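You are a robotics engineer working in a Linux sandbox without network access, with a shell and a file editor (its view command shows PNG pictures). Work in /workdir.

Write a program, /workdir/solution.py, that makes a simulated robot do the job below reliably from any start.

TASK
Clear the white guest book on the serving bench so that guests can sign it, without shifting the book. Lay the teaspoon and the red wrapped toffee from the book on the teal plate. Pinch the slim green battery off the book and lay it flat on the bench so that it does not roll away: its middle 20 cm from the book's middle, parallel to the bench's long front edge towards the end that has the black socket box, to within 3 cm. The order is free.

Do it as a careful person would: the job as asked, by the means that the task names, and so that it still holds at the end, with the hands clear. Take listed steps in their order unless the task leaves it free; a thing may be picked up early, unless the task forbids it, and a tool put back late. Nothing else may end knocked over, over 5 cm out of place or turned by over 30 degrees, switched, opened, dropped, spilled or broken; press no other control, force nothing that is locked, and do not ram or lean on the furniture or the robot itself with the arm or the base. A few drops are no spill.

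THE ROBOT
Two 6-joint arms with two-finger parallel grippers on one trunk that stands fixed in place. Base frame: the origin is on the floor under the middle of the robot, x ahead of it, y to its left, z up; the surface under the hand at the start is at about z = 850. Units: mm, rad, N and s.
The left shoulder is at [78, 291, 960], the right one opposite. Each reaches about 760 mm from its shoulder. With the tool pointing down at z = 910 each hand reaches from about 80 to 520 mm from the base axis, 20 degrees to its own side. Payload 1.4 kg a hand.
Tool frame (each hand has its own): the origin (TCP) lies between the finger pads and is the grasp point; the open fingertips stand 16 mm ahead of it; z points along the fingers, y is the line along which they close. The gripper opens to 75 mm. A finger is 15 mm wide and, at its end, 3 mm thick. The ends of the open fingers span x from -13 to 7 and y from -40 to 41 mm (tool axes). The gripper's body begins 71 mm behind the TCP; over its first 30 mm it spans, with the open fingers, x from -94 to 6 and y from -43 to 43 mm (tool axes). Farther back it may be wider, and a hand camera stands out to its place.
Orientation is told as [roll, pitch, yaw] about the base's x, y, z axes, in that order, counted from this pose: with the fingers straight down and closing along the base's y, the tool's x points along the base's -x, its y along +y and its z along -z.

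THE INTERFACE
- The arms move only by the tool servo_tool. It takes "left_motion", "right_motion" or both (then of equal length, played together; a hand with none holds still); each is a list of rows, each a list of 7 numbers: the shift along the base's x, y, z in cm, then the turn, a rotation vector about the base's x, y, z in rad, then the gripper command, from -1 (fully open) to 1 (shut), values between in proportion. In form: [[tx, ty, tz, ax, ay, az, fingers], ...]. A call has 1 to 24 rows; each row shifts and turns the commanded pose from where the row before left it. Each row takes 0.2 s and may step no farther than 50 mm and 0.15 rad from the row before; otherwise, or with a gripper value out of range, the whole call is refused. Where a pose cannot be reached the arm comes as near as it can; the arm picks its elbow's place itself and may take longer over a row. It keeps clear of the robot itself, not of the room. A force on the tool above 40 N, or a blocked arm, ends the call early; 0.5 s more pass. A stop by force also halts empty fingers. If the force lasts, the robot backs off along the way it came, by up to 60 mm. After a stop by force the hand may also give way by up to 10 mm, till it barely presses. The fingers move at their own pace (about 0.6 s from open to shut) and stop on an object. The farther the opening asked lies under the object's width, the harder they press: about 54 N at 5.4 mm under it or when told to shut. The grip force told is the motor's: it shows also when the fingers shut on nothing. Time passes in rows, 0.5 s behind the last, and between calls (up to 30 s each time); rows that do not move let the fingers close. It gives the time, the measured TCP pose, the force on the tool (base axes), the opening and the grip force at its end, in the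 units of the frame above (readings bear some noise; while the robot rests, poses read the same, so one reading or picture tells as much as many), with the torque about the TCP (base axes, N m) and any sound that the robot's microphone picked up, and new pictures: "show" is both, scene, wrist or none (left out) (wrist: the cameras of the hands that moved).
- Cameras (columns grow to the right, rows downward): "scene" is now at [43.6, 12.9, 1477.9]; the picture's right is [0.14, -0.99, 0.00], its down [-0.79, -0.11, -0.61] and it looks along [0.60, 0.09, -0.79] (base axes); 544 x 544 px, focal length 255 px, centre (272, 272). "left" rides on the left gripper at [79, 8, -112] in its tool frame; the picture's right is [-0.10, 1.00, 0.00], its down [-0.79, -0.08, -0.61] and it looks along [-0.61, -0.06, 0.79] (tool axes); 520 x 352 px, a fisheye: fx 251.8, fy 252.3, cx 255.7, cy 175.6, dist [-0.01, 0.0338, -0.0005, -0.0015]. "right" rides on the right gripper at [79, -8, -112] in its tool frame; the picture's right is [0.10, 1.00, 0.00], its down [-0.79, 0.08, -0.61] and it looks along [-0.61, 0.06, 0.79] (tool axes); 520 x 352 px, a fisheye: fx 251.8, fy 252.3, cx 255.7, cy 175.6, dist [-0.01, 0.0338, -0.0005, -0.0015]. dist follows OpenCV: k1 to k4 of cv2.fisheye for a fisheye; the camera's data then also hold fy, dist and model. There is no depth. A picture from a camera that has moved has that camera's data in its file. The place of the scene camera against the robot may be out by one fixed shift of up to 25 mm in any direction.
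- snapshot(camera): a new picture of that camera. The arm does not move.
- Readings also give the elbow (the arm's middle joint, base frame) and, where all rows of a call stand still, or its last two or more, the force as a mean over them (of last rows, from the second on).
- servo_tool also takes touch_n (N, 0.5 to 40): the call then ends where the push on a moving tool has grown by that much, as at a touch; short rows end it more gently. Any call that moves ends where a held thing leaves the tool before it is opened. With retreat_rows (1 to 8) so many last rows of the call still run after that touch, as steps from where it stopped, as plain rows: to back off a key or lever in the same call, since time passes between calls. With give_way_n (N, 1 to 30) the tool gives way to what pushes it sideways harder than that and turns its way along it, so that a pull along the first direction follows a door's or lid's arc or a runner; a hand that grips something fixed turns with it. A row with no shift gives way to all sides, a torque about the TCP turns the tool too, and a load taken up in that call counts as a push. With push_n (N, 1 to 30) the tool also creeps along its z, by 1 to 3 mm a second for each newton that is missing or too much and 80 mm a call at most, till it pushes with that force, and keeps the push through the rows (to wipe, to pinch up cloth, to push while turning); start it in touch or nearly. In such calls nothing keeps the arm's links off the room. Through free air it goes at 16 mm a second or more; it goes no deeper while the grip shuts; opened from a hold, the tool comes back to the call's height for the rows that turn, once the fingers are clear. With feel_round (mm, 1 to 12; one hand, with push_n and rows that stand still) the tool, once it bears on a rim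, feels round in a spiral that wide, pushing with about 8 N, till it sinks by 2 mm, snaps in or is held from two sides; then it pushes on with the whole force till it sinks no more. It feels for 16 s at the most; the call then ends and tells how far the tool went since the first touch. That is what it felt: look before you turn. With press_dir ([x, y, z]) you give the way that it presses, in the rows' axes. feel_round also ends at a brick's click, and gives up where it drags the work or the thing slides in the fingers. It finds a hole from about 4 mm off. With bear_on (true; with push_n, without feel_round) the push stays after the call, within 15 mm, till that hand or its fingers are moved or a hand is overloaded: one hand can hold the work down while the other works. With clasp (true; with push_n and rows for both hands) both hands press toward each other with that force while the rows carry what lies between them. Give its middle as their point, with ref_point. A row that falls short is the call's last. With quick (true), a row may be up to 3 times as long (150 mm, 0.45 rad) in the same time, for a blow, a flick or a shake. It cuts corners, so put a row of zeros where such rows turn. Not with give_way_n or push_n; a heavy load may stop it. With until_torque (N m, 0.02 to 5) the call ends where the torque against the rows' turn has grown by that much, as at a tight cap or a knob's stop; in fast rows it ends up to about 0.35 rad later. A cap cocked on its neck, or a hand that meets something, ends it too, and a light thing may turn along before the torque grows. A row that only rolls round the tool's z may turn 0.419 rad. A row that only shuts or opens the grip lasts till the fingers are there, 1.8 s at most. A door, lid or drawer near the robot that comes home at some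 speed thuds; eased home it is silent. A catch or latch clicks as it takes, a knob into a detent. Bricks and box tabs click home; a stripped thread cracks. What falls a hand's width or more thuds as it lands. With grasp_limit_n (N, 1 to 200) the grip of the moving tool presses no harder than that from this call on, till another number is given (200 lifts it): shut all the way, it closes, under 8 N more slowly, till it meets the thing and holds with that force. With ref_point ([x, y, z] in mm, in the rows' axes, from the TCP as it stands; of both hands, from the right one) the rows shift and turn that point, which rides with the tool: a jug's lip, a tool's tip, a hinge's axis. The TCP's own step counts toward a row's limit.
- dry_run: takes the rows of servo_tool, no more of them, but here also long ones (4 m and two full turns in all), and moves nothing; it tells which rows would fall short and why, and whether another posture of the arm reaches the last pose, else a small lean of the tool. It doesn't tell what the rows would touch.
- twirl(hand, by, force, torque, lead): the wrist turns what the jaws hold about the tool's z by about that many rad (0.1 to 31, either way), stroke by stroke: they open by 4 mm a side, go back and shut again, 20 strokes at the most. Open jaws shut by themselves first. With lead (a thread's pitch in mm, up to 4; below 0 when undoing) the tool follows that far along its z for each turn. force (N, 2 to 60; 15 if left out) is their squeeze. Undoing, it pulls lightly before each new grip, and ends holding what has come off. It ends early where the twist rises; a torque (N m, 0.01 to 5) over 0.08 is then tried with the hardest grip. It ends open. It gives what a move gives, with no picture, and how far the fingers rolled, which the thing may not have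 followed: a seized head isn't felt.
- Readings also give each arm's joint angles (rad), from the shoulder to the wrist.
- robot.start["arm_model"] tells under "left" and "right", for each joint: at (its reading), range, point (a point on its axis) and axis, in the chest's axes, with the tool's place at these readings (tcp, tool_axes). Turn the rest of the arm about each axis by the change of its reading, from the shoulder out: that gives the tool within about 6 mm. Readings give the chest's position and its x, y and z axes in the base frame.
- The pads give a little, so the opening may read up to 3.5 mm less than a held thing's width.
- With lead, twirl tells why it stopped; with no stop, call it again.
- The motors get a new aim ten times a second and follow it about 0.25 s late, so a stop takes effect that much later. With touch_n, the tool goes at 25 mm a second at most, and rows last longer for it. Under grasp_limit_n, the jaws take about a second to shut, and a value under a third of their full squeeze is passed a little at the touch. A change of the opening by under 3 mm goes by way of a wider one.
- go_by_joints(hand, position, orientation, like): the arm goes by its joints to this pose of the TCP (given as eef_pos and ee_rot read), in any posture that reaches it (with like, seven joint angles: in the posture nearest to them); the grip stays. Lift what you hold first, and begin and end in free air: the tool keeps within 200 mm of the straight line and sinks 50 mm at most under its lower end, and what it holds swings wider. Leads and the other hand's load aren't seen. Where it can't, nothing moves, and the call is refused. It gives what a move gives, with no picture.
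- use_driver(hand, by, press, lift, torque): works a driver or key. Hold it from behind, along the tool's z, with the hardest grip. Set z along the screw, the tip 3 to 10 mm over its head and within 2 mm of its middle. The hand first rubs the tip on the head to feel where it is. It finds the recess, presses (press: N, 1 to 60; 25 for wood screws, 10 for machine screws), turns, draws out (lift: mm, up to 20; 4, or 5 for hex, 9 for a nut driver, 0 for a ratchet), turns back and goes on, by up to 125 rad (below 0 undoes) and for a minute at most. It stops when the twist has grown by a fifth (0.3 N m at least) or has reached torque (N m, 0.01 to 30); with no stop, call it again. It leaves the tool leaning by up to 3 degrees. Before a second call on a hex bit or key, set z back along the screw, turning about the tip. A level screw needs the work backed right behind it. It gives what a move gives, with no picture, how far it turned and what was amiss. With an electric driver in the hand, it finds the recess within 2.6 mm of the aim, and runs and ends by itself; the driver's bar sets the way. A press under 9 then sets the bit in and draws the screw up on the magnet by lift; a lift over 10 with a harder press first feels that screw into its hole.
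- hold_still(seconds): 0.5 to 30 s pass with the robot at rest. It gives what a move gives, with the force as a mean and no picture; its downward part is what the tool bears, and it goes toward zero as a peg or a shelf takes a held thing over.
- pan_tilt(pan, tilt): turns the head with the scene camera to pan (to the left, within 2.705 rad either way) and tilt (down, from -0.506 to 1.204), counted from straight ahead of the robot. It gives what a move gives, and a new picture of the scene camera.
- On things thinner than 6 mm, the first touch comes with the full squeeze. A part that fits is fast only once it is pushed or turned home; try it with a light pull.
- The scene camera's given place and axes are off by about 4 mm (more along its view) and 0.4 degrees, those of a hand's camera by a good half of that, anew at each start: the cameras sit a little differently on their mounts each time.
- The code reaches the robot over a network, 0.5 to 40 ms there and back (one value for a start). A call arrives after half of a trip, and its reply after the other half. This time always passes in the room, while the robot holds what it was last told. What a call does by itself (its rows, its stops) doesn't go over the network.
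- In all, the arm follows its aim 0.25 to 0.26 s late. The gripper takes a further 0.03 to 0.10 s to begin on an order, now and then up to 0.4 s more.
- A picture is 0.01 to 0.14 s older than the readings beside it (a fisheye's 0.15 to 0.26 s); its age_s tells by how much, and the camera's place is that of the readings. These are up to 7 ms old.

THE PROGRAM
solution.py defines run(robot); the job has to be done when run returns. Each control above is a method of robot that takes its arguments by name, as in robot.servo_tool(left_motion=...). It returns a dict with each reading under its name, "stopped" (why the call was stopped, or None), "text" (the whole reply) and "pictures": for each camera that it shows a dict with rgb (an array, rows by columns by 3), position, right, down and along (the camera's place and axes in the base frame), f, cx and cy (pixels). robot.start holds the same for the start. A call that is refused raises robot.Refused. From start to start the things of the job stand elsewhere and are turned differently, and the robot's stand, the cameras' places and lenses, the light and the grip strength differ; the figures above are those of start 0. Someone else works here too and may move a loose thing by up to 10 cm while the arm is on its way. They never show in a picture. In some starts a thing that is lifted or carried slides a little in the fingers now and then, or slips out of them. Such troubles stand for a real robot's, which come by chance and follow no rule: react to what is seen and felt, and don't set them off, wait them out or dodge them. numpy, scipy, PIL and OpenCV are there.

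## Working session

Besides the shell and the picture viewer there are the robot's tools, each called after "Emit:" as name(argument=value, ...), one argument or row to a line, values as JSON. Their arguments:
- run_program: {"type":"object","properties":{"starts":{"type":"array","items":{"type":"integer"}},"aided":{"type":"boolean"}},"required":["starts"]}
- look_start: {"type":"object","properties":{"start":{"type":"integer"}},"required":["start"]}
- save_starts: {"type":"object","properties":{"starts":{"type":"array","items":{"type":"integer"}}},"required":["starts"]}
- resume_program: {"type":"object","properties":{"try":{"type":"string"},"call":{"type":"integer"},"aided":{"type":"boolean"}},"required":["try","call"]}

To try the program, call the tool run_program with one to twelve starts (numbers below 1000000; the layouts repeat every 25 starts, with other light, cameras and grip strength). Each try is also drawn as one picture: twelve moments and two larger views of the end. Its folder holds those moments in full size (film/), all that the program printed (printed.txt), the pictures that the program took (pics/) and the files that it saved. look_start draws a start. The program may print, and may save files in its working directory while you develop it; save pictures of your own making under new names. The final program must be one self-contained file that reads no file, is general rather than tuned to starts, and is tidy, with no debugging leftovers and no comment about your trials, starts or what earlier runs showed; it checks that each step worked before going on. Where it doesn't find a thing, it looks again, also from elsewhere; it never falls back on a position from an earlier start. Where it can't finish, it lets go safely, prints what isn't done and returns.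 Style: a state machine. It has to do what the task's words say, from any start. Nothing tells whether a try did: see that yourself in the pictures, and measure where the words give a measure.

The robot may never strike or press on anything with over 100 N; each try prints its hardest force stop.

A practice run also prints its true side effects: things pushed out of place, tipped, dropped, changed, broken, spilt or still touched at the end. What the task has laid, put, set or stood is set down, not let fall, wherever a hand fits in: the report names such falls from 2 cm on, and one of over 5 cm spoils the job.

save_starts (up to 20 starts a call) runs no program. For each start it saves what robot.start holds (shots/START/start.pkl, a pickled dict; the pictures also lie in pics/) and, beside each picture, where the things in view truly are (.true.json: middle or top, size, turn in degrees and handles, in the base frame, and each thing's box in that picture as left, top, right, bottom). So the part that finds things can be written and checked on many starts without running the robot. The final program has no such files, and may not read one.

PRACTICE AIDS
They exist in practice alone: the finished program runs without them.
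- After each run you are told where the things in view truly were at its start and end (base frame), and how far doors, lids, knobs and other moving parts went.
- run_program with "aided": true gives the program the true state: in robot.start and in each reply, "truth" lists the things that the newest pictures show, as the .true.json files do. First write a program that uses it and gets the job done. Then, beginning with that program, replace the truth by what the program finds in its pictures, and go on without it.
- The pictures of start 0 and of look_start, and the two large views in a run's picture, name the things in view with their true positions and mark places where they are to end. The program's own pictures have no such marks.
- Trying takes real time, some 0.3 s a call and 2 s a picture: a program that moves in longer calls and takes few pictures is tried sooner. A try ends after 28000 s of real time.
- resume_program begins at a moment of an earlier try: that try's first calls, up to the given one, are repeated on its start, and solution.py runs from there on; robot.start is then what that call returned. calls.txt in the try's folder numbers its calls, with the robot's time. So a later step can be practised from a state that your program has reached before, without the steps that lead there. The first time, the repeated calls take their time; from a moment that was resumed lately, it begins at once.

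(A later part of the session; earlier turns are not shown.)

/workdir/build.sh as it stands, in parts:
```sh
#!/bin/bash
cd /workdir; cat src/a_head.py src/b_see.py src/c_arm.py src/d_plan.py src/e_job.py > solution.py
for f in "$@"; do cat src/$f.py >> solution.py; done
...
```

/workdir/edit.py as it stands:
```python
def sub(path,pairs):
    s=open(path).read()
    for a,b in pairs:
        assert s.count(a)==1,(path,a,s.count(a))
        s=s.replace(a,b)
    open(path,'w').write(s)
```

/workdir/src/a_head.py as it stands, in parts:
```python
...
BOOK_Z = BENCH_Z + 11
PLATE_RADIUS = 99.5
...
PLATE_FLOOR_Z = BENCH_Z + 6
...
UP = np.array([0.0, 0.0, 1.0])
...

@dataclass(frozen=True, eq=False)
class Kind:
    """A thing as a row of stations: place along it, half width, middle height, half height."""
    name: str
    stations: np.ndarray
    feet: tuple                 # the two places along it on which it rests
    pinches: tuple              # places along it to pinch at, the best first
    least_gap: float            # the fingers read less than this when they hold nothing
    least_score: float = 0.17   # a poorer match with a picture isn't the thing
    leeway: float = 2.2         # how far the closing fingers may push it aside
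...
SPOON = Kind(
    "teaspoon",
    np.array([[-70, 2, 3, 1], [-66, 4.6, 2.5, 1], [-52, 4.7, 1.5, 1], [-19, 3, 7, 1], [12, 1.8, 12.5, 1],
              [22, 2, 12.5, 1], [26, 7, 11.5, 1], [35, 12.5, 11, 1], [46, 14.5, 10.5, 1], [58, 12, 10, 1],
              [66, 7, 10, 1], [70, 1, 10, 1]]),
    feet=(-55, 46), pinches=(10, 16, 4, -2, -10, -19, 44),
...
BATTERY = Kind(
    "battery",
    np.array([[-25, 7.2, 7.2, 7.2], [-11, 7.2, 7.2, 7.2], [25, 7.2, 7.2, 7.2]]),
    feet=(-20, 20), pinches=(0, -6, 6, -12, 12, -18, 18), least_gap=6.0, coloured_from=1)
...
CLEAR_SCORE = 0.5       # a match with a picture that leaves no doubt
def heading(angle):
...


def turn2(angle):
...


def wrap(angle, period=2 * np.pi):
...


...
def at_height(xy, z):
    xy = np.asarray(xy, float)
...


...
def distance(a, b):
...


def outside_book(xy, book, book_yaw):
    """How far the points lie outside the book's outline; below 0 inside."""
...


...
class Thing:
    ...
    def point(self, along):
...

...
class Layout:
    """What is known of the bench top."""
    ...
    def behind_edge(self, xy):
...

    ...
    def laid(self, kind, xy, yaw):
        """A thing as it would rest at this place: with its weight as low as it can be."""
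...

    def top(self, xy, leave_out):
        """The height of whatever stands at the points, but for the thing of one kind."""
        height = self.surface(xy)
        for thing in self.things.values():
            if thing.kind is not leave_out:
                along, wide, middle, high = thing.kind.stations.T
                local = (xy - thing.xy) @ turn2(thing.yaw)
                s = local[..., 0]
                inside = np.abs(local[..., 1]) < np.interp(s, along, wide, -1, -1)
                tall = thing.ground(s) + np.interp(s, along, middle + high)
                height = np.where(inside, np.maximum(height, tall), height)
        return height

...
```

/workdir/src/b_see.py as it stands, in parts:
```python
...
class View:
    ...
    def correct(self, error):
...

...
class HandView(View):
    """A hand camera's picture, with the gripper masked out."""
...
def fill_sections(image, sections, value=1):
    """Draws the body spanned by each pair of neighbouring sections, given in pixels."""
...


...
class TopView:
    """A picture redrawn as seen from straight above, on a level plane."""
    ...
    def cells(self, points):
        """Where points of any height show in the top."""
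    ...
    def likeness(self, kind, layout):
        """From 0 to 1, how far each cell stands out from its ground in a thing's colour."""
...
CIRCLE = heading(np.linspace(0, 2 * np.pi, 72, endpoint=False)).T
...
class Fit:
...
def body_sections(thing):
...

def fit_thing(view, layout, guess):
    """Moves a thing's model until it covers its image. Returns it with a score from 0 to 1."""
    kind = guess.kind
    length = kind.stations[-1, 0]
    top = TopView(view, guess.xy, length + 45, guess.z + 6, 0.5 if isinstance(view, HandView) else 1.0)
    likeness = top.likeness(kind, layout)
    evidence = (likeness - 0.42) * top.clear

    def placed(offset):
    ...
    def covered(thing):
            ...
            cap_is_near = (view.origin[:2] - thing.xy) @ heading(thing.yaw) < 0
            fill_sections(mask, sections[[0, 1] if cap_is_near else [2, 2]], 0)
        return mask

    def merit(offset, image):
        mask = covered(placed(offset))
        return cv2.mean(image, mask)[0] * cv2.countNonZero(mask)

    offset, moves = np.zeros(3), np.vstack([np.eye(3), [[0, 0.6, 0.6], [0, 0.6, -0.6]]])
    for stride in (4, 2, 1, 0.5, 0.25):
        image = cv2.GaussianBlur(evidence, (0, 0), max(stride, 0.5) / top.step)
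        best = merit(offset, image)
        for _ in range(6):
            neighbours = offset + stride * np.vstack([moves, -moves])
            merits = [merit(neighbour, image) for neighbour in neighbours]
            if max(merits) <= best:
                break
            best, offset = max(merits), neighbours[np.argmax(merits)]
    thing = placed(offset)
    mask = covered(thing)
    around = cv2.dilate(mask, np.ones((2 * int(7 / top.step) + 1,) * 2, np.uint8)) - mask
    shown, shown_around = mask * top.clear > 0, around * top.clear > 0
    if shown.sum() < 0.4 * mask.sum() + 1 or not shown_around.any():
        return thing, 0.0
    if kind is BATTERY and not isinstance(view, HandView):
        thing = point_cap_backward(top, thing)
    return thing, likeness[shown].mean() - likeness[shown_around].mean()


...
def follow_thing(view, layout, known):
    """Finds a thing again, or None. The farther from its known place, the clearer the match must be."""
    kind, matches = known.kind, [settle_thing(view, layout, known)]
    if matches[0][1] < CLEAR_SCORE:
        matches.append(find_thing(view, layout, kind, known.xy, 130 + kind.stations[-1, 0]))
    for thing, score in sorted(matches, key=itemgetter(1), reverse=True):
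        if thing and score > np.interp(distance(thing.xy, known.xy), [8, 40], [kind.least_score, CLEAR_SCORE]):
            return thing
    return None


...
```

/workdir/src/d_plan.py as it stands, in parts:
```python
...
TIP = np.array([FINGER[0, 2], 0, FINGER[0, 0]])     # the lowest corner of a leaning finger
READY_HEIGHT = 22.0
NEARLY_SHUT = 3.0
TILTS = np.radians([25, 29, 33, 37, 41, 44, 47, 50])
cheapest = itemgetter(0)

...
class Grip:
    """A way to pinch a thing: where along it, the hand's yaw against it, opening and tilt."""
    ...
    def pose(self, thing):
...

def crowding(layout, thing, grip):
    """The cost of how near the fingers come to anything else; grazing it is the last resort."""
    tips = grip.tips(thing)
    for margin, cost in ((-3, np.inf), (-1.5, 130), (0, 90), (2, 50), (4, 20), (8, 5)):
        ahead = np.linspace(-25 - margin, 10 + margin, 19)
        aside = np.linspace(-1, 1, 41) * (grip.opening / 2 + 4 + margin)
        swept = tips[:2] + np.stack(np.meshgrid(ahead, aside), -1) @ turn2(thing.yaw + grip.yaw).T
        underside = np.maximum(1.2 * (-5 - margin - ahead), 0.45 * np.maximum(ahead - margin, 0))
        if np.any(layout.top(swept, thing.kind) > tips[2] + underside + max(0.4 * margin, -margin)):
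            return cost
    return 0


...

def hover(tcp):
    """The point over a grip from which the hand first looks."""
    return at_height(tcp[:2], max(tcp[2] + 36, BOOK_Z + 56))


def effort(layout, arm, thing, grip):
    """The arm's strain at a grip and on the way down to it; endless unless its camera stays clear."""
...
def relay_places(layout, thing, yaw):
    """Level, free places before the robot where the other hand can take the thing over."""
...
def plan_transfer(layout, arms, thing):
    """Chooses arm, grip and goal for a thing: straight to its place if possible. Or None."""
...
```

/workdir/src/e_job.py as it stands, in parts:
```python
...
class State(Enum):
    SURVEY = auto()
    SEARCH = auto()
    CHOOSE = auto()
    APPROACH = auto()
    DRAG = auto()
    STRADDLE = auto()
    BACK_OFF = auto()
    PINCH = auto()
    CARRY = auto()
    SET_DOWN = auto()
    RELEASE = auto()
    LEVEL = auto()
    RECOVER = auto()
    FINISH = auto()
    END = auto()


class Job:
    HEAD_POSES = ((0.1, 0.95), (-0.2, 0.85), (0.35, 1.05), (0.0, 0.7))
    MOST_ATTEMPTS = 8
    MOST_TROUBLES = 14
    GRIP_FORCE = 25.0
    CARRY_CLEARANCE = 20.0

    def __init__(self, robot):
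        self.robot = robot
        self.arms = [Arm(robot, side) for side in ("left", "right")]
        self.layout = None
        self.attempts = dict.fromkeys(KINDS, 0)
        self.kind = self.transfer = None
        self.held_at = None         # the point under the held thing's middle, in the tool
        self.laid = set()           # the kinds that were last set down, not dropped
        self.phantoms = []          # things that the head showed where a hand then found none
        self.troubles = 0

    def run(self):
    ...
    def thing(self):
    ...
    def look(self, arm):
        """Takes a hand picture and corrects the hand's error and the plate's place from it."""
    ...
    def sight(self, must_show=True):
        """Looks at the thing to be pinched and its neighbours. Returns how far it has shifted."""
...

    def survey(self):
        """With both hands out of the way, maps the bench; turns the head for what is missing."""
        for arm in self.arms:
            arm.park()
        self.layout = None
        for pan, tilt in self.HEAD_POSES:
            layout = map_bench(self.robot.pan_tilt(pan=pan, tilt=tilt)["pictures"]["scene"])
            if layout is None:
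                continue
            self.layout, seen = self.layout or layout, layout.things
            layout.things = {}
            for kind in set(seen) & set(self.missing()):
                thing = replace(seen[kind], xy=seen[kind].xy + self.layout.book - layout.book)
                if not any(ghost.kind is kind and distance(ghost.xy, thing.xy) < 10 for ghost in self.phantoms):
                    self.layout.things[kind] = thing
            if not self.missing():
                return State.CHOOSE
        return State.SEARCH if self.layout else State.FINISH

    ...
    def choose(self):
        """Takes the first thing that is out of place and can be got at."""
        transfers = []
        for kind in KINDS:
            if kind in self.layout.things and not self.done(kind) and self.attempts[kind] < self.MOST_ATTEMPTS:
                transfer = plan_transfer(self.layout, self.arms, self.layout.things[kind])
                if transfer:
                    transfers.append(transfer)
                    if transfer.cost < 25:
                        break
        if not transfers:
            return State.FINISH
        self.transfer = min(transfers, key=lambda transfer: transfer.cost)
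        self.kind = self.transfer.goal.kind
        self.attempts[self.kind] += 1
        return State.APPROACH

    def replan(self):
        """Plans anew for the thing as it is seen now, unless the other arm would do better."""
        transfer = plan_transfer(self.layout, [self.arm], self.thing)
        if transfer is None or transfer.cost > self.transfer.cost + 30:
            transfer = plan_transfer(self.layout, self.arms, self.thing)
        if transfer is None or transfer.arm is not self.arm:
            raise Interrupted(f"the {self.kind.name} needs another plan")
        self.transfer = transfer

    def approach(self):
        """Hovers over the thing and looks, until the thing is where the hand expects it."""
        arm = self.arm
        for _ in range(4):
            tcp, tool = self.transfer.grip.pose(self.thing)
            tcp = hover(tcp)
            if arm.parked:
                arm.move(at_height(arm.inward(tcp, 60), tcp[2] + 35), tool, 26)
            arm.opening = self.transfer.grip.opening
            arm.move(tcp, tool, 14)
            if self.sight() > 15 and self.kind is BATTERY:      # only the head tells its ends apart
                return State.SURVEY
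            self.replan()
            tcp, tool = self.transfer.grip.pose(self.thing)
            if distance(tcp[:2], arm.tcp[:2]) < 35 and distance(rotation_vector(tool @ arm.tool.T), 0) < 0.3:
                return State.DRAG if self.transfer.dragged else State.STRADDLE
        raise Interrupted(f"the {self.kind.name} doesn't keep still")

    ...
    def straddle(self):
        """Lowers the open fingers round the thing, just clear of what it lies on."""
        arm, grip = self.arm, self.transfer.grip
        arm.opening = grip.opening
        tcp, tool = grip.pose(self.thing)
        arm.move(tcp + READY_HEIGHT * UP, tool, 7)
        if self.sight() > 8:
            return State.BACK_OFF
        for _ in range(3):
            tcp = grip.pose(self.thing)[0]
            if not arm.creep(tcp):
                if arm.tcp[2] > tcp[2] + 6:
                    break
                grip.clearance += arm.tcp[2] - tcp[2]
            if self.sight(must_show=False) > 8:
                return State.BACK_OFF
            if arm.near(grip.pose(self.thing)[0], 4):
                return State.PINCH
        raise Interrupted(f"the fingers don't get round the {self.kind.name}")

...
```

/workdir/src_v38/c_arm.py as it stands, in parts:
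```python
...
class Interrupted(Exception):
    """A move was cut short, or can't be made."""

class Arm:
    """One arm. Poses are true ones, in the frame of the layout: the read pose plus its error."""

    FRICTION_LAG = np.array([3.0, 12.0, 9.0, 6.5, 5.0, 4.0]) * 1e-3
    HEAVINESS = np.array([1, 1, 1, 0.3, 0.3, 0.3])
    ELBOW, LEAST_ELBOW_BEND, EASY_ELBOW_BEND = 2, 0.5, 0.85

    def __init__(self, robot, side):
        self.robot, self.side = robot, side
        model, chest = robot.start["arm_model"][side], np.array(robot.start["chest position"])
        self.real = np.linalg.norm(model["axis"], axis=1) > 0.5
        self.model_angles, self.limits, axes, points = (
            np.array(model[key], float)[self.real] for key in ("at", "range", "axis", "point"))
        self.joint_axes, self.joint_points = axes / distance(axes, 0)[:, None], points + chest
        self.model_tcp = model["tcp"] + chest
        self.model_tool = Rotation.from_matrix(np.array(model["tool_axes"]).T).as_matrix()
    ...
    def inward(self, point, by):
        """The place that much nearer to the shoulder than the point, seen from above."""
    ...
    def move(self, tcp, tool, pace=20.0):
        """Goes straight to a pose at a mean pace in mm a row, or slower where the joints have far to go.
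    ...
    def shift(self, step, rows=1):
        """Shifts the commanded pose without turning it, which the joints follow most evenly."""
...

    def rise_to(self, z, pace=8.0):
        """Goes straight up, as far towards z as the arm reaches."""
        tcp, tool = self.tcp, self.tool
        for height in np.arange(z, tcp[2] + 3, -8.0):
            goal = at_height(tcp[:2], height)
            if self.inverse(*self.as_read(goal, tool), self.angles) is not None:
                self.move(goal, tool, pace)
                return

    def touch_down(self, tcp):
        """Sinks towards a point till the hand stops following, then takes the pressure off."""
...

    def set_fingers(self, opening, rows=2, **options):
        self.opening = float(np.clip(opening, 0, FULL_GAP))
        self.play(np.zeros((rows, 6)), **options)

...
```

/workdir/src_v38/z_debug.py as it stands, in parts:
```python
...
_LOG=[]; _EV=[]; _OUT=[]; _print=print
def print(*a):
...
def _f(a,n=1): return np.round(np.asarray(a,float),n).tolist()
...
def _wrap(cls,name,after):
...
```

```bash
cd /workdir && cat > t_sfit.py <<'E'
"""spoon fit on cached views: t_sfit.py dirA dirB ... ; errors along / across at the neck / yaw"""
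import sys,pickle,numpy as np,types,os
from multiprocessing import Pool
def load(d):
    kw={}
    if ':' in d: d,k=d.split(':'); kw=eval(f'dict({k})')
    m=types.ModuleType('m'); sys.modules['m']=m; exec(open(d+'/a_head.py').read()+open(d+'/b_see.py').read(),m.__dict__); m.__dict__.update(kw); return m
D=pickle.load(open('/tmp/spoon_views.pkl','rb'))
def setup(S,d):
    v=S.HandView(*d['args']); st=d['state']; v.correct(st); L=S.Layout(st[6:8],st[8],st[9:]); L.edge_yaw,L.edge_offset=d['edge']; return v,L
def cls(S,d):
    st=d['state']; r=np.linalg.norm(d['xy']-st[9:]); o=S.outside_book(d['xy'],st[6:8],st[8])
    return ('book' if o<-10 else 'plate' if r<55 else 'wood' if d['z']<859 else 'other')+('N' if d['args'][3]<20 else 'W')
def work(a):
    ver,idx=a; S=load(ver); out=[]
    for i in idx:
        d=D[i]; v,L=setup(S,d); e=np.random.default_rng(i).normal(size=3)*[2,1.5,.015]
        g=L.laid(S.SPOON,d['xy']+e[:2],d['yaw']+e[2])
        th=S.follow_thing(v,L,g)
        if th is None: out.append((i,np.nan,np.nan,np.nan,0)); continue
        m=(th.point(10)-d['xy']-10*S.heading(d['yaw']))@S.turn2(d['yaw'])
        out.append((i,*m,np.degrees(S.wrap(th.yaw-d['yaw'])),S.fit_thing(v,L,th)[1]))
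    return out
if __name__=='__main__':
    S0=load('src'); C=np.array([cls(S0,d) for d in D]); step=int(os.environ.get('STEP',4))
    idx=[i for i in range(len(D)) if C[i] not in('bookW','plateW') or i%step==0 or D[i]['run'].startswith('043')]
    for ver in sys.argv[1:]:
        with Pool(2) as p: R=np.array(sorted(sum(p.map(work,[(ver,idx[::2]),(ver,idx[1::2])]),[])))
        print(ver); c=C[R[:,0].astype(int)]
        for k in sorted(set(c)):
            r=R[c==k]; ok=r[np.isfinite(r[:,1])]; bad=(np.abs(ok[:,1])>7)|(np.abs(ok[:,2])>2.5)|(np.abs(ok[:,3])>6); g=ok[~bad]
            print(f'  {k:7}n{len(r):4} lost {len(r)-len(ok):2} bad {bad.sum():2} mean',g[:,1:4].mean(0).round(2),'sd',g[:,1:4].std(0).round(2),'score',g[:,4].mean().round(2),np.sort(g[:,4])[:2].round(2))
        if os.environ.get('LIST'):
            for r in R:
                if not(abs(r[1])<=7 and abs(r[2])<=2.5 and abs(r[3])<=6): d=D[int(r[0])]; print('    ',int(r[0]),d['run'],d['n'],C[int(r[0])],r[1:].round(1).tolist())
E
time LIST=1 OMP_NUM_THREADS=1 python3 t_sfit.py src
```

```text
src
  bookN  n 101 lost  4 bad 20 mean [-1.72  0.5   0.21] sd [2.46 0.76 1.53] score 0.54 [0.34 0.35]
  bookW  n 102 lost  2 bad  2 mean [-2.05  0.44  0.11] sd [1.7  0.61 0.9 ] score 0.58 [0.   0.36]
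  otherN n   5 lost  1 bad  3 mean [ 3.19 -0.96  0.03] sd [0. 0. 0.] score 0.64 [0.64]
  otherW n  65 lost  1 bad 28 mean [-1.01 -0.06  0.41] sd [1.76 0.81 1.75] score 0.55 [0.37 0.44]
  plateN n  63 lost 47 bad  4 mean [-0.94 -0.87  1.07] sd [1.48 0.73 1.22] score 0.66 [0.46 0.58]
  plateW n  11 lost  0 bad  1 mean [-0.76 -0.55  0.81] sd [2.57 0.78 0.87] score 0.66 [0.57 0.6 ]
  woodN  n  79 lost  3 bad  8 mean [-0.69 -0.41 -0.33] sd [2.12 0.96 1.59] score 0.71 [0.54 0.58]
  woodW  n 118 lost  6 bad 12 mean [-1.97 -0.32  0.2 ] sd [1.72 0.95 1.93] score 0.66 [0.42 0.45]
     43 024_start2 46 otherW [-1.3, 7.8, -1.3, 0.6]
     44 024_start2 48 otherW [4.6, 9.1, 0.8, 0.6]
     45 024_start2 50 otherW [-2.7, 7.8, -0.8, 0.6]
     46 024_start2 52 otherW [-1.0, 7.5, 0.5, 0.7]
     62 024_start23 8 bookN [-8.7, 0.6, -0.2, 0.6]
     69 024_start23 46 bookN [-7.1, 0.7, -0.3, 0.7]
     102 025_start1 56 plateN [nan, nan, nan, 0.0]
     110 025_start11 46 woodN [2.2, 5.2, 2.3, 0.6]
     111 025_start11 57 woodN [3.5, 6.4, 2.4, 0.6]
     114 025_start11 85 woodN [3.3, 6.3, 2.8, 0.6]
     115 025_start11 94 woodN [5.2, 6.8, 2.5, 0.6]
     116 025_start11 137 woodW [-1.0, -4.2, -1.1, 0.7]
     117 025_start11 140 woodN [nan, nan, nan, 0.0]
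     120 025_start11 166 woodN [nan, nan, nan, 0.0]
     121 025_start11 179 woodW [-4.7, -5.8, -0.0, 0.7]
     122 025_start11 181 woodN [-4.6, -5.8, -1.6, 0.7]
     125 025_start11 207 plateN [-4.3, -6.0, -1.5, 0.6]
     126 025_start11 209 plateN [nan, nan, nan, 0.0]
     130 025_start14 30 otherW [0.7, 5.4, 0.8, 0.6]
     131 025_start14 32 otherW [1.3, 5.0, 0.7, 0.6]
     132 025_start14 47 otherW [-5.1, 2.9, 0.4, 0.6]
     133 025_start14 50 otherW [0.5, 4.9, 1.9, 0.6]
     134 025_start14 52 otherW [0.8, 3.9, 1.5, 0.6]
     135 025_start14 63 otherW [-6.4, 2.9, 0.3, 0.6]
     136 025_start14 66 otherW [-3.2, 3.7, 1.0, 0.6]
     137 025_start14 68 otherW [-0.6, 4.2, 1.7, 0.6]
     138 025_start14 71 otherW [0.6, 3.8, 0.9, 0.6]
     139 025_start14 73 otherW [-3.3, 3.5, 0.8, 0.6]
     140 025_start14 76 otherW [-5.7, 3.4, 0.8, 0.6]
     141 025_start14 78 otherW [1.3, 4.1, 1.9, 0.6]
     142 025_start14 85 otherW [-5.9, 2.7, 0.1, 0.6]
     143 025_start14 88 otherW [-0.1, 4.8, 2.6, 0.6]
     144 025_start14 90 otherW [1.2, 3.7, 1.1, 0.6]
     145 025_start14 99 otherW [-8.3, 2.4, -0.1, 0.6]
     146 025_start14 102 otherW [2.5, 4.6, 1.8, 0.6]
     147 025_start14 104 otherW [0.8, 4.0, 1.8, 0.6]
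     148 025_start14 113 otherW [-5.5, 2.8, 0.2, 0.6]
     158 025_start16 96 plateN [nan, nan, nan, 0.0]
     171 025_start19 54 woodW [-1.8, -3.3, -5.6, 0.5]
     172 025_start19 57 woodN [nan, nan, nan, 0.0]
     173 025_start19 64 woodW [nan, nan, nan, 0.0]
     177 025_start19 78 woodW [nan, nan, nan, 0.0]
     193 025_start2 107 plateN [0.3, -2.6, 2.5, 0.7]
     194 025_start2 109 plateN [nan, nan, nan, 0.0]
     196 025_start21 8 bookN [-17.0, 1.7, -0.4, 0.5]
     209 025_start21 106 otherW [-32.3, -0.9, 179.9, 0.3]
     210 025_start21 111 otherW [nan, nan, nan, 0.0]
     211 025_start21 114 otherW [-29.4, -0.8, -179.4, 0.4]
     212 025_start21 116 otherN [-9.1, -2.3, 0.9, 0.4]
     215 025_start21 129 otherW [-18.2, -1.1, -179.7, 0.4]
     217 025_start21 159 plateN [nan, nan, nan, 0.0]
     226 025_start5 76 plateN [nan, nan, nan, 0.0]
     261 027_start11 84 plateN [-0.5, -4.7, -1.7, 0.7]
     262 027_start11 86 plateN [nan, nan, nan, 0.0]
     267 027_start14 37 otherW [-1.1, 6.1, -2.0, 0.6]
     268 027_start14 39 otherW [0.4, 9.1, 0.3, 0.6]
     269 027_start14 56 otherN [-1.9, 5.8, -2.7, 0.5]
     270 027_start14 58 otherN [1.2, 11.6, 2.6, 0.6]
     271 027_start14 74 otherN [nan, nan, nan, 0.0]
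     273 027_start14 103 plateN [nan, nan, nan, 0.0]
     284 027_start16 74 woodW [-8.7, 0.2, -0.8, 0.6]
     285 027_start16 76 woodW [-11.2, 1.1, -0.0, 0.6]
     288 027_start16 87 woodW [-9.2, 1.3, 0.2, 0.6]
     290 027_start16 96 woodW [-10.7, -0.0, -1.3, 0.6]
     292 027_start16 101 woodW [-9.6, 0.6, 0.2, 0.6]
     294 027_start16 110 woodW [nan, nan, nan, 0.0]
     295 027_start16 118 woodW [nan, nan, nan, 0.0]
     296 027_start16 120 woodW [-16.5, 1.6, 0.3, 0.5]
     298 027_start16 124 woodW [nan, nan, nan, 0.0]
     300 027_start16 135 woodW [-10.0, 0.6, -0.3, 0.6]
     306 027_start16 190 woodW [nan, nan, nan, 0.0]
     320 027_start21 90 plateN [nan, nan, nan, 0.0]
     322 027_start3 10 bookN [-9.9, 1.3, 0.3, 0.6]
     334 027_start3 99 plateN [nan, nan, nan, 0.0]
     346 027_start9 17 bookN [7.5, 2.3, 4.0, 0.5]
     355 027_start9 57 bookN [2.4, -5.3, -5.0, 0.5]
     360 027_start9 91 bookW [0.3, 2.8, 4.5, 0.4]
     362 027_start9 119 plateN [nan, nan, nan, 0.0]
     433 029_start41 120 plateN [nan, nan, nan, 0.0]
     439 029_start42 119 plateN [nan, nan, nan, 0.0]
     444 029_start43 113 plateN [nan, nan, nan, 0.0]
     448 029_start44 71 bookW [nan, nan, nan, 0.0]
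     456 029_start44 186 plateN [nan, nan, nan, 0.0]
     461 029_start45 108 plateN [nan, nan, nan, 0.0]
     467 029_start46 110 plateN [nan, nan, nan, 0.0]
     474 029_start47 114 plateN [nan, nan, nan, 0.0]
     479 029_start48 97 plateN [nan, nan, nan, 0.0]
     484 029_start49 103 plateN [nan, nan, nan, 0.0]
     489 029_start50 111 plateN [nan, nan, nan, 0.0]
     492 029_start51 14 bookW [nan, nan, nan, 0.0]
     502 029_start51 148 plateN [nan, nan, nan, 0.0]
     507 030_start52 122 plateN [nan, nan, nan, 0.0]
     513 030_start53 114 plateN [nan, nan, nan, 0.0]
     518 030_start54 101 plateN [nan, nan, nan, 0.0]
     523 030_start55 114 plateN [nan, nan, nan, 0.0]
     528 030_start56 107 plateN [nan, nan, nan, 0.0]
     539 030_start57 125 plateN [nan, nan, nan, 0.0]
     544 030_start58 108 plateN [nan, nan, nan, 0.0]
     550 030_start59 116 plateN [nan, nan, nan, 0.0]
     556 030_start60 128 plateN [nan, nan, nan, 0.0]
     563 030_start61 124 plateN [nan, nan, nan, 0.0]
     569 030_start62 119 plateN [nan, nan, nan, 0.0]
     571 030_start63 48 bookN [-10.0, 1.5, 2.3, 0.6]
     574 030_start63 59 bookN [-27.0, -0.6, 174.0, 0.3]
     577 030_start63 122 plateN [nan, nan, nan, 0.0]
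     587 037_start59 120 plateN [nan, nan, nan, 0.0]
     595 037_start67 124 plateN [nan, nan, nan, 0.0]
     601 037_start70 132 plateN [nan, nan, nan, 0.0]
     606 037_start71 110 plateN [nan, nan, nan, 0.0]
     623 037_start76 101 plateN [nan, nan, nan, 0.0]
     624 037_start79 42 bookW [-7.6, 1.4, -1.0, 0.6]
     628 037_start79 110 plateN [nan, nan, nan, 0.0]
     633 037_start80 98 plateN [nan, nan, nan, 0.0]
     640 037_start81 124 plateN [nan, nan, nan, 0.0]
     644 037_start84 102 plateW [2.9, -3.5, -0.1, 0.7]
     645 037_start84 104 plateN [nan, nan, nan, 0.0]
     664 040_start16 10 bookN [-16.1, 2.7, 0.6, 0.4]
     667 040_start16 18 bookN [-8.3, 1.7, -0.6, 0.5]
     689 040_start20 26 bookN [nan, nan, nan, 0.0]
     690 040_start20 36 bookN [nan, nan, nan, 0.0]
     710 040_start8 15 bookN [nan, nan, nan, 0.0]
     711 040_start8 19 bookN [nan, nan, nan, 0.0]
     713 040_start8 27 bookN [-19.5, -0.2, 1.6, 0.6]
     721 040_start9 8 bookN [-8.1, 0.8, 0.9, 0.5]
     727 043_start16 10 bookN [-13.6, 1.4, -2.2, 0.4]
     729 043_start16 15 bookN [-10.6, 1.2, -1.5, 0.5]
     730 043_start16 18 bookN [-7.8, 1.1, 0.1, 0.4]
     732 043_start16 23 bookN [-7.5, 1.1, -2.0, 0.5]
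     734 043_start16 29 bookN [-8.7, 1.2, -1.2, 0.5]
     736 043_start16 34 bookN [-9.1, 1.1, -1.1, 0.6]
     740 043_start16 50 bookN [2.5, 6.8, 6.1, 0.3]
     741 043_start16 53 bookN [-22.9, 1.2, 172.5, 0.3]
     761 043_start19 90 woodW [-2.8, -3.1, 5.6, 0.5]
     764 043_start19 101 woodW [-3.8, -2.7, 5.4, 0.5]
     778 043_start2 77 plateN [nan, nan, nan, 0.0]
     789 043_start22 86 plateN [nan, nan, nan, 0.0]
     805 043_start5 180 plateN [nan, nan, nan, 0.0]
     813 043_start9 64 woodN [-9.1, -1.7, -2.6, 0.7]
     816 043_start9 76 woodN [-7.5, -1.7, -3.0, 0.7]
     819 043_start9 89 woodN [-9.1, -1.5, -2.3, 0.7]
     824 043_start9 147 plateN [2.3, -2.7, -0.5, 0.7]
     825 043_start9 149 plateN [nan, nan, nan, 0.0]
real	5m14.130s
user	8m51.641s
sys	1m14.905s
```

```bash
cd /workdir && cat > t_slook.py <<'E'
import sys,cv2,numpy as np
from t_sfit import *
S=load(sys.argv[1]); tiles=[]
for i in map(int,sys.argv[2:]):
    d=D[i]; v,L=setup(S,d); true=L.laid(S.SPOON,d['xy'],d['yaw'])
    if d['z']<859: true.z,true.slope=850.,0.
    e=np.random.default_rng(i).normal(size=3)*[2,1.5,.015]
    th=S.follow_thing(v,L,L.laid(S.SPOON,d['xy']+e[:2],d['yaw']+e[2]))
    top=S.TopView(v,d['xy'],(100,40),true.z+6,0.5); lk=top.likeness(S.SPOON,L)
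    a=top.rgb.clip(0,255).astype(np.uint8); b=(np.dstack([lk*top.clear,lk*top.clear,lk*top.clear+.5*(1-top.clear)])*255).clip(0,255).astype(np.uint8)
    for t,col in ((true,(0,255,0)),(th,(255,0,0))):
        if t is None: continue
        m=np.zeros(lk.shape,np.uint8); S.fill_sections(m,top.cells(S.body_sections(t)))
        cv2.drawContours(b,cv2.findContours(m,cv2.RETR_LIST,cv2.CHAIN_APPROX_NONE)[0],-1,col,1)
    cv2.putText(a,str(i),(2,14),0,.5,(255,0,0),1); tiles.append(np.hstack([a,b]))
if len(tiles)%2: tiles.append(0*tiles[0])
cv2.imwrite('pics/sl.png',np.vstack([np.hstack(tiles[i:i+2]) for i in range(0,len(tiles),2)])[...,::-1])
E
python3 t_slook.py src 727 740 355 574 689 710 713 196 813 664 448 492
```

```text
(no output)
```

View /workdir/pics/sl.png

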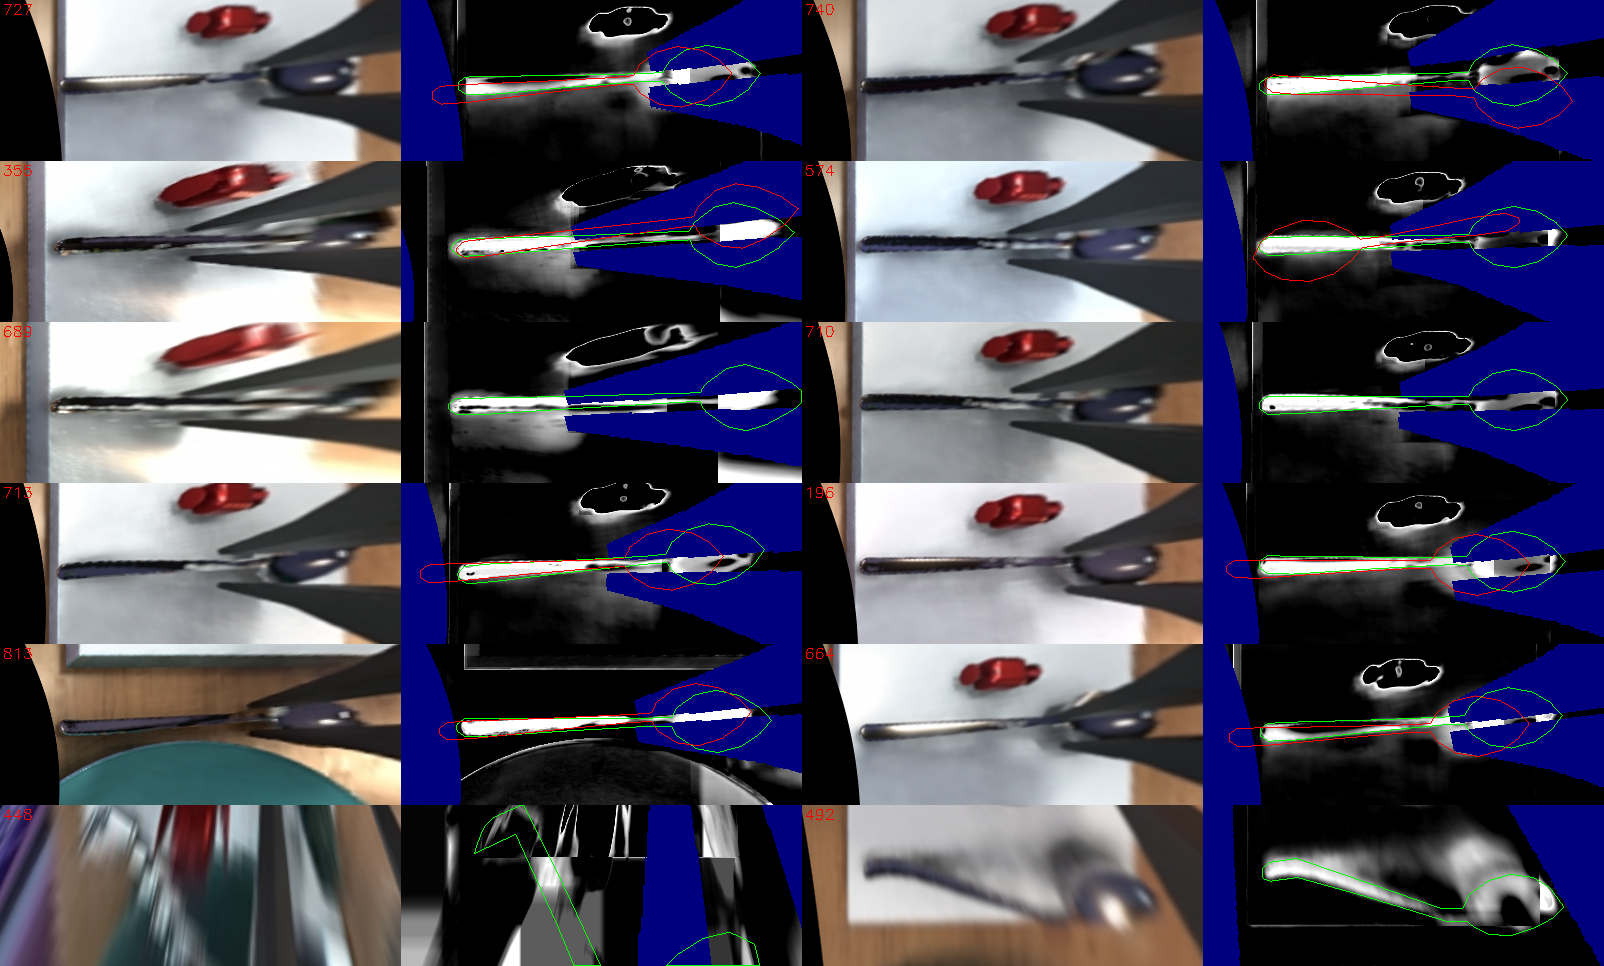

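```bash
cd /workdir && cp -r src src_v43 && diff -r src_v38 src | grep -v '^Only' | head -220
```

```text
diff -r src_v38/a_head.py src/a_head.py
156a157,164
>     def astride_rim(self, thing):
>         """Whether a thing reaches over or under the plate's rim, with bare bench under its feet."""
>         along = np.linspace(*thing.kind.stations[[0, -1], 0], 29)
>         inmost = distance(thing.point(along), self.plate) - np.interp(along, *thing.kind.stations.T[:2])
>         feet = thing.point(thing.kind.feet)
>         return (inmost.min() < PLATE_RADIUS and distance(feet, self.plate).min() > PLATE_RADIUS - 8
>                 and outside_book(feet, self.book, self.book_yaw).min() > 0)
> 
diff -r src_v38/b_see.py src/b_see.py
422a423,425
>     if thing.z > BENCH_Z and layout.astride_rim(thing):     # it may as well lie under the rim
>         return max((thing, score), fit_thing(view, layout, replace(thing, z=BENCH_Z, slope=0.0)),
>                    key=itemgetter(1))
diff -r src_v38/d_plan.py src/d_plan.py
6a7
> NEARLY_SHUT = 3.0
37a39
>     dragged: bool
82a85,94
> def bowl_presses(layout, spoon):
>     """Like grips, but with the fingers together, their tips inside the spoon's bowl."""
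>     bowl, bests = SPOON.feet[1], []
>     for yaw in (0, np.pi):
>         presses = [Grip(bowl + ahead, aside, yaw, NEARLY_SHUT, 2.0) for ahead in (0, 6) for aside in range(-6, 7, 3)]
>         bests.append(min(((press.along - bowl + abs(press.aside) + crowding(layout, spoon, press), press)
>                           for press in presses), key=cheapest))
>     return bests
> 
> 
105c117
< def final_places(layout, kind, yaw):
---
> def final_places(layout, thing, yaw):
106a119
>     kind = thing.kind
136,137c149,166
< def plan_goal(layout, arm, thing, grip, relay):
<     """The best place and tilt to set the thing down at with this grip, with its cost, or None."""
---
> def drag_places(layout, spoon, _):
>     """Where the spoon ends when its bowl is drawn over bare bench; the more room at its neck the better."""
>     (handle, bowl), places = spoon.point(SPOON.feet), []
>     ahead, left = turn2(spoon.yaw).T
>     outward = left * np.sign((bowl - layout.plate) @ left)
>     for forth, aside in np.mgrid[0:50:12, 0:30:4].reshape(2, -1).T:
>         way = np.linspace(bowl, bowl + forth * ahead + aside * outward, 5)[1:]
>         yaw = np.arctan2(*(way[-1] - handle)[::-1])
>         place = Thing(SPOON, way[-1] - SPOON.feet[1] * heading(yaw), yaw, BENCH_Z)
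>         clear_of_book = outside_book(way, layout.book, layout.book_yaw).min() > 16
>         if (clear_of_book or aside == 0) and layout.behind_edge(way[-1]) > 25 and elbow_room(layout, place) > 26:
>             room = distance(place.point(SPOON.pinches[0]), layout.plate) - PLATE_RADIUS
>             places.append((3 * max(18 - room, 0) + forth / 5, place))
>     return places
> 
> 
> def plan_goal(layout, arm, thing, grip, find_places):
>     """The best place and tilt to bring the thing to with this grip, with its cost, or None."""
144d172
<         places = relay_places(layout, thing, yaw) if relay else final_places(layout, thing.kind, yaw)
147,148c175,176
<                     for cost, place in places]
<     for cost, place in sorted(options, key=cheapest)[:6]:
---
>                     for cost, place in find_places(layout, thing, yaw)]
>     for cost, place in sorted(options, key=cheapest)[:12]:
157,158c185,190
<     options = grips(layout, thing)
<     for relay in (False, True):
---
>     pinches = grips(layout, thing)
>     ways = [(pinches, final_places), (pinches, relay_places)]
>     if thing.kind is SPOON and thing.z < BENCH_Z + 3:
>         hemmed_in = layout.astride_rim(thing) or not pinches or pinches[0][0] > 45
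>         ways.insert(0 if hemmed_in else 2, (bowl_presses(layout, thing), drag_places))
>     for options, find_places in ways:
170c202
<                     goal = so_far < least and plan_goal(layout, arm, thing, tilted, relay)
---
>                     goal = so_far < least and plan_goal(layout, arm, thing, tilted, find_places)
173c205
<                         best = Transfer(arm, tilted, goal[0], goal[1], least)
---
>                         best = Transfer(arm, tilted, goal[0], goal[1], least, find_places is drag_places)
diff -r src_v38/e_job.py src/e_job.py
7a8
>     DRAG = auto()
171c172,173
<             self.sight()
---
>             if self.sight() > 15 and self.kind is BATTERY:      # only the head tells its ends apart
>                 return State.SURVEY
175c177
<                 return State.STRADDLE
---
>                 return State.DRAG if self.transfer.dragged else State.STRADDLE
177a180,194
>     def drag(self):
>         """Draws the spoon clear of the plate's rim, with the fingertips in its bowl."""
>         arm, press = self.arm, self.transfer.grip
>         arm.opening = press.opening
>         tcp, tool = press.pose(self.thing)
>         arm.move(tcp + (READY_HEIGHT + 8) * UP, tool, 7)
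>         if self.sight(must_show=False) > 8:
>             return State.BACK_OFF
>         if not arm.touch_down(press.pose(self.thing)[0]):
>             raise Interrupted("the fingers don't find the teaspoon's bowl")
>         arm.move(at_height(press.tips(self.transfer.goal)[:2] + (tcp - press.tips(self.thing))[:2], arm.tcp[2]),
>                  arm.tool, 3)
>         arm.rise_to(arm.tcp[2] + 25, 4)
>         return State.SURVEY
> 
253,254c270,271
<                 plan = plan_goal(layout, arm, goal, transfer.grip, False) \
<                     or plan_goal(layout, arm, goal, transfer.grip, True)
---
>                 plan = (plan_goal(layout, arm, goal, transfer.grip, final_places)
>                         or plan_goal(layout, arm, goal, transfer.grip, relay_places))
288c305
<             arm.opening = 3
---
>             arm.opening = NEARLY_SHUT
diff -r src_v38/x_t.py src/x_t.py
1c1,3
< _WHAT=TOFFEE
---
> 
> _WHAT=SPOON
> _RANGE=(96,106)
```

```bash
cd /workdir && cp src_v38/{a_head,b_see,c_arm,d_plan,e_job}.py src/ && cat > /tmp/e1.py <<'E'
import sys; sys.path.insert(0,'/workdir')
from edit import sub
sub('src/a_head.py',[('''    def top(self, xy, leave_out):''','''    def hemmed_in(self, thing):
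        """Whether a thing lies beside the plate, too near its rim or too far under it for the fingers."""
        along, wide = thing.kind.stations.T[:2]
        points = thing.point(along)
        close = distance(points, self.plate) - wide < PLATE_RADIUS + 12
        return (np.any(close & (outside_book(points, self.book, self.book_yaw) > 0))
                and distance(thing.point(thing.kind.feet), self.plate).min() > PLATE_RADIUS - 8)

    def top(self, xy, leave_out):''')])
sub('src/b_see.py',[('''    offset, moves = np.zeros(3), np.vstack([np.eye(3), [[0, 0.6, 0.6], [0, 0.6, -0.6]]])
''','''    offset, moves = np.zeros(3), np.array([[0, 1, 0], [1, 0, 0], [0, 0, 1], [0, 0.6, 0.6], [0, 0.6, -0.6]])
    if kind is SPOON and cv2.mean(top.clear, covered(guess))[0] < SHARE:
        moves = moves[:1]       # with the bowl hidden, the handle tells only the sideways place
'''),
('''    if shown.sum() < 0.4 * mask.sum() + 1 or''','''    if shown.sum() < (0.25 if kind is SPOON else 0.4) * mask.sum() + 1 or'''),
('''        if thing and score > np.interp(distance(thing.xy, known.xy), [8, 40], [kind.least_score, CLEAR_SCORE]):
            return thing
''','''        moved = distance(thing.point(kind.feet), known.point(kind.feet)).max() if thing else np.inf
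        if score > np.interp(moved, [8, 40], [kind.least_score, CLEAR_SCORE]):
            return thing
'''),
('''def fit_thing(''','''SHARE = 0.7
def fit_thing(''')])
sub('src/d_plan.py',[('''READY_HEIGHT = 22.0
''','''READY_HEIGHT = 22.0
NEARLY_SHUT = 3.0
NUDGE = 18.0            # how far the plate is drawn aside at a time
'''),
('''def crowding(''','''@dataclass
class Nudge:
    arm: Arm
    tcp: np.ndarray
    tool: np.ndarray
    step: np.ndarray


def crowding('''),
('''def plan_goal(layout, arm, thing, grip, relay):''','''def plan_goal(layout, arm, thing, grip, find_places):'''),
('''        places = relay_places(layout, thing, yaw) if relay else final_places(layout, thing.kind, yaw)
''',''),
('''for cost, place in places]
    for cost, place in sorted''','''for cost, place in find_places(layout, thing, yaw)]
    for cost, place in sorted'''),
('''def final_places(layout, kind, yaw):
    """Where the thing may end, lying at this yaw, with a cost each."""
''','''def final_places(layout, thing, yaw):
    """Where the thing may end, lying at this yaw, with a cost each."""
    kind = thing.kind
'''),
('''    for relay in (False, True):''','''    for find_places in (final_places, relay_places):'''),
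('''tilted, relay)''','''tilted, find_places)''')])
open('src/d_plan.py','a').close()
s=open('src/d_plan.py').read().rstrip('\n')+'''


def plan_nudge(layout, arms, thing):
    """Chooses arm and pose to draw the plate away from a thing, the fingertips on its floor. Or None."""
    line = thing.point(np.linspace(*thing.kind.stations[[0, -1], 0], 29))
    nearest = line[distance(line, layout.plate).argmin()]
    step = NUDGE * (layout.plate - nearest) / distance(layout.plate, nearest)
    moved = layout.plate + step
    if outside_book(moved, layout.book, layout.book_yaw) < PLATE_RADIUS or layout.behind_edge(moved) < 80:
        return None
    options = []
    for arm in arms:
        outward = np.arctan2(*(layout.plate - arm.shoulder)[::-1])
        for spot in np.vstack([moved, layout.plate + 42 * CIRCLE[::9]]):
            place, press = Thing(thing.kind, spot, outward, PLATE_FLOOR_Z), Grip(0, 0, 0, NEARLY_SHUT, 0)
            cost = crowding(layout, place, press) + distance(spot, moved) / 10
            options += [(cost + 70 * (press.tilt - TILTS[0]) ** 2 + effort(layout, arm, place, press),
                         Nudge(arm, *press.pose(place), at_height(step, 0)))
                        for press in (replace(press, tilt=tilt) for tilt in TILTS[::2])]
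    cost, nudge = min(options, key=cheapest)
    return nudge if cost < 50 else None


'''
open('src/d_plan.py','w').write(s)
sub('src/e_job.py',[('''    APPROACH = auto()
''','''    NUDGE = auto()
    APPROACH = auto()
'''),
('''    MOST_TROUBLES = 14
''','''    MOST_TROUBLES = 14
    MOST_NUDGES = 2
    LOOKING_GAP = 26.0
'''),
('''        self.kind = self.transfer = None
''','''        self.kind = self.transfer = self.nudging = None
'''),
('''        self.troubles = 0
''','''        self.troubles = self.nudges = 0
'''),
('''    def survey(self):''','''    def needs_nudge(self, arms, thing):
        wanted = self.layout.hemmed_in(thing) and self.nudges < self.MOST_NUDGES
        self.nudging = plan_nudge(self.layout, arms, thing) if wanted else None
        return self.nudging is not None

    def survey(self):'''),
('''                transfer = plan_transfer(self.layout, self.arms, self.layout.things[kind])
''','''                if self.needs_nudge(self.arms, self.layout.things[kind]):
                    return State.NUDGE
                transfer = plan_transfer(self.layout, self.arms, self.layout.things[kind])
'''),
('''    def replan(self):''','''    def nudge(self):
        """Draws the plate a little away from a thing that has come to lie at its rim."""
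        nudge, plate = self.nudging, self.layout.plate
        arm = nudge.arm
        self.nudges += 1
        arm.come_over(nudge.tcp, nudge.tool, NEARLY_SHUT)
        self.look(arm)
        if not arm.error_known or distance(self.layout.plate, plate) > 10:
            raise Interrupted("the plate isn't where it was")
        arm.move(nudge.tcp + 17 * UP, nudge.tool, 6)
        if not arm.touch_down(nudge.tcp):
            raise Interrupted("the fingers don't find the plate")
        arm.slide(nudge.step)
        return State.SURVEY

    def replan(self):'''),
('''            tcp, tool = self.transfer.grip.pose(self.thing)
            tcp = hover(tcp)
            if arm.parked:
                arm.move(at_height(arm.inward(tcp, 60), tcp[2] + 35), tool, 26)
            arm.opening = self.transfer.grip.opening
            arm.move(tcp, tool, 14)
            self.sight()
''','''            grip = self.transfer.grip
            arm.come_over(*grip.pose(self.thing), max(grip.opening, self.LOOKING_GAP))
            if self.sight() > 15 and self.kind is BATTERY:      # only the head tells its ends apart
                return State.SURVEY
            if self.needs_nudge([arm], self.thing):
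                return State.NUDGE
'''),
('''        arm.opening = grip.opening
        tcp, tool = grip.pose(self.thing)
        arm.move(tcp + READY_HEIGHT * UP, tool, 7)
        if self.sight() > 8:
            return State.BACK_OFF
''','''        arm.opening = max(grip.opening, self.LOOKING_GAP)
        tcp, tool = grip.pose(self.thing)
        arm.move(tcp + READY_HEIGHT * UP, tool, 7)
        if self.sight() > 8:
            return State.BACK_OFF
        if arm.opening > grip.opening + 1:
            arm.set_fingers(grip.opening)
'''),
('''                plan = plan_goal(layout, arm, goal, transfer.grip, False) \\
                    or plan_goal(layout, arm, goal, transfer.grip, True)
''','''                plan = (plan_goal(layout, arm, goal, transfer.grip, final_places)
                        or plan_goal(layout, arm, goal, transfer.grip, relay_places))
'''),
('''arm.opening = 3
''','''arm.opening = NEARLY_SHUT
''')])
s=open('src/d_plan.py').read()
h='''def hover(tcp):
    """The point over a grip from which the hand first looks."""
    return at_height(tcp[:2], max(tcp[2] + 36, BOOK_Z + 56))


'''
assert h in s; open('src/d_plan.py','w').write(s.replace(h,''))
sub('src/c_arm.py',[('class Arm:',h+'class Arm:'),
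('''    def rise_to(self''','''    def come_over(self, tcp, tool, opening):
        """Goes to hover over a pose, from the side of the shoulder if the hand is parked."""
        over = hover(tcp)
        if self.parked:
            self.move(at_height(self.inward(over, 60), over[2] + 35), tool, 26)
        self.opening = opening
        self.move(over, tool, 14)

    def rise_to(self'''),
('''    def set_fingers(''','''    def slide(self, step):
        """Bears lightly on what the fingertips touch, draws it along by a step, and rises."""
        start, way, commanded = self.tcp, step / distance(step, 0), 0.0
        self.shift(-self.BEARING * UP, 2)
        while (self.tcp - start) @ way < distance(step, 0) - 3 and commanded < distance(step, 0) + 20:
            self.shift(5 * way, 2)
            commanded += 5
        self.shift(self.BEARING * UP + ((self.tcp - start) @ way - commanded) * way, 2)
        self.rise_to(self.tcp[2] + 25, 4)

    def set_fingers('''),
('''EASY_ELBOW_BEND = 2, 0.5, 0.85
''','''EASY_ELBOW_BEND = 2, 0.5, 0.85
    BEARING = 12.0      # how far the command lies under a thing that the fingertips draw along
''')])
E
python3 /tmp/e1.py && ./build.sh && cat >> src/z_debug.py <<'E'
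_wrap(Arm,'slide',lambda a,o,s: print('      slide',_f(s),[(_f(r[2][a.side+'_eef_pos'],0),_f(r[2][a.side+'_wrist_force'],0)) for r in _LOG[-12:] if a.side+'_eef_pos' in r[2]]))
E
./build.sh z_debug x_t x_drop3
```

```text
1465 solution.py
1580 solution.py
```

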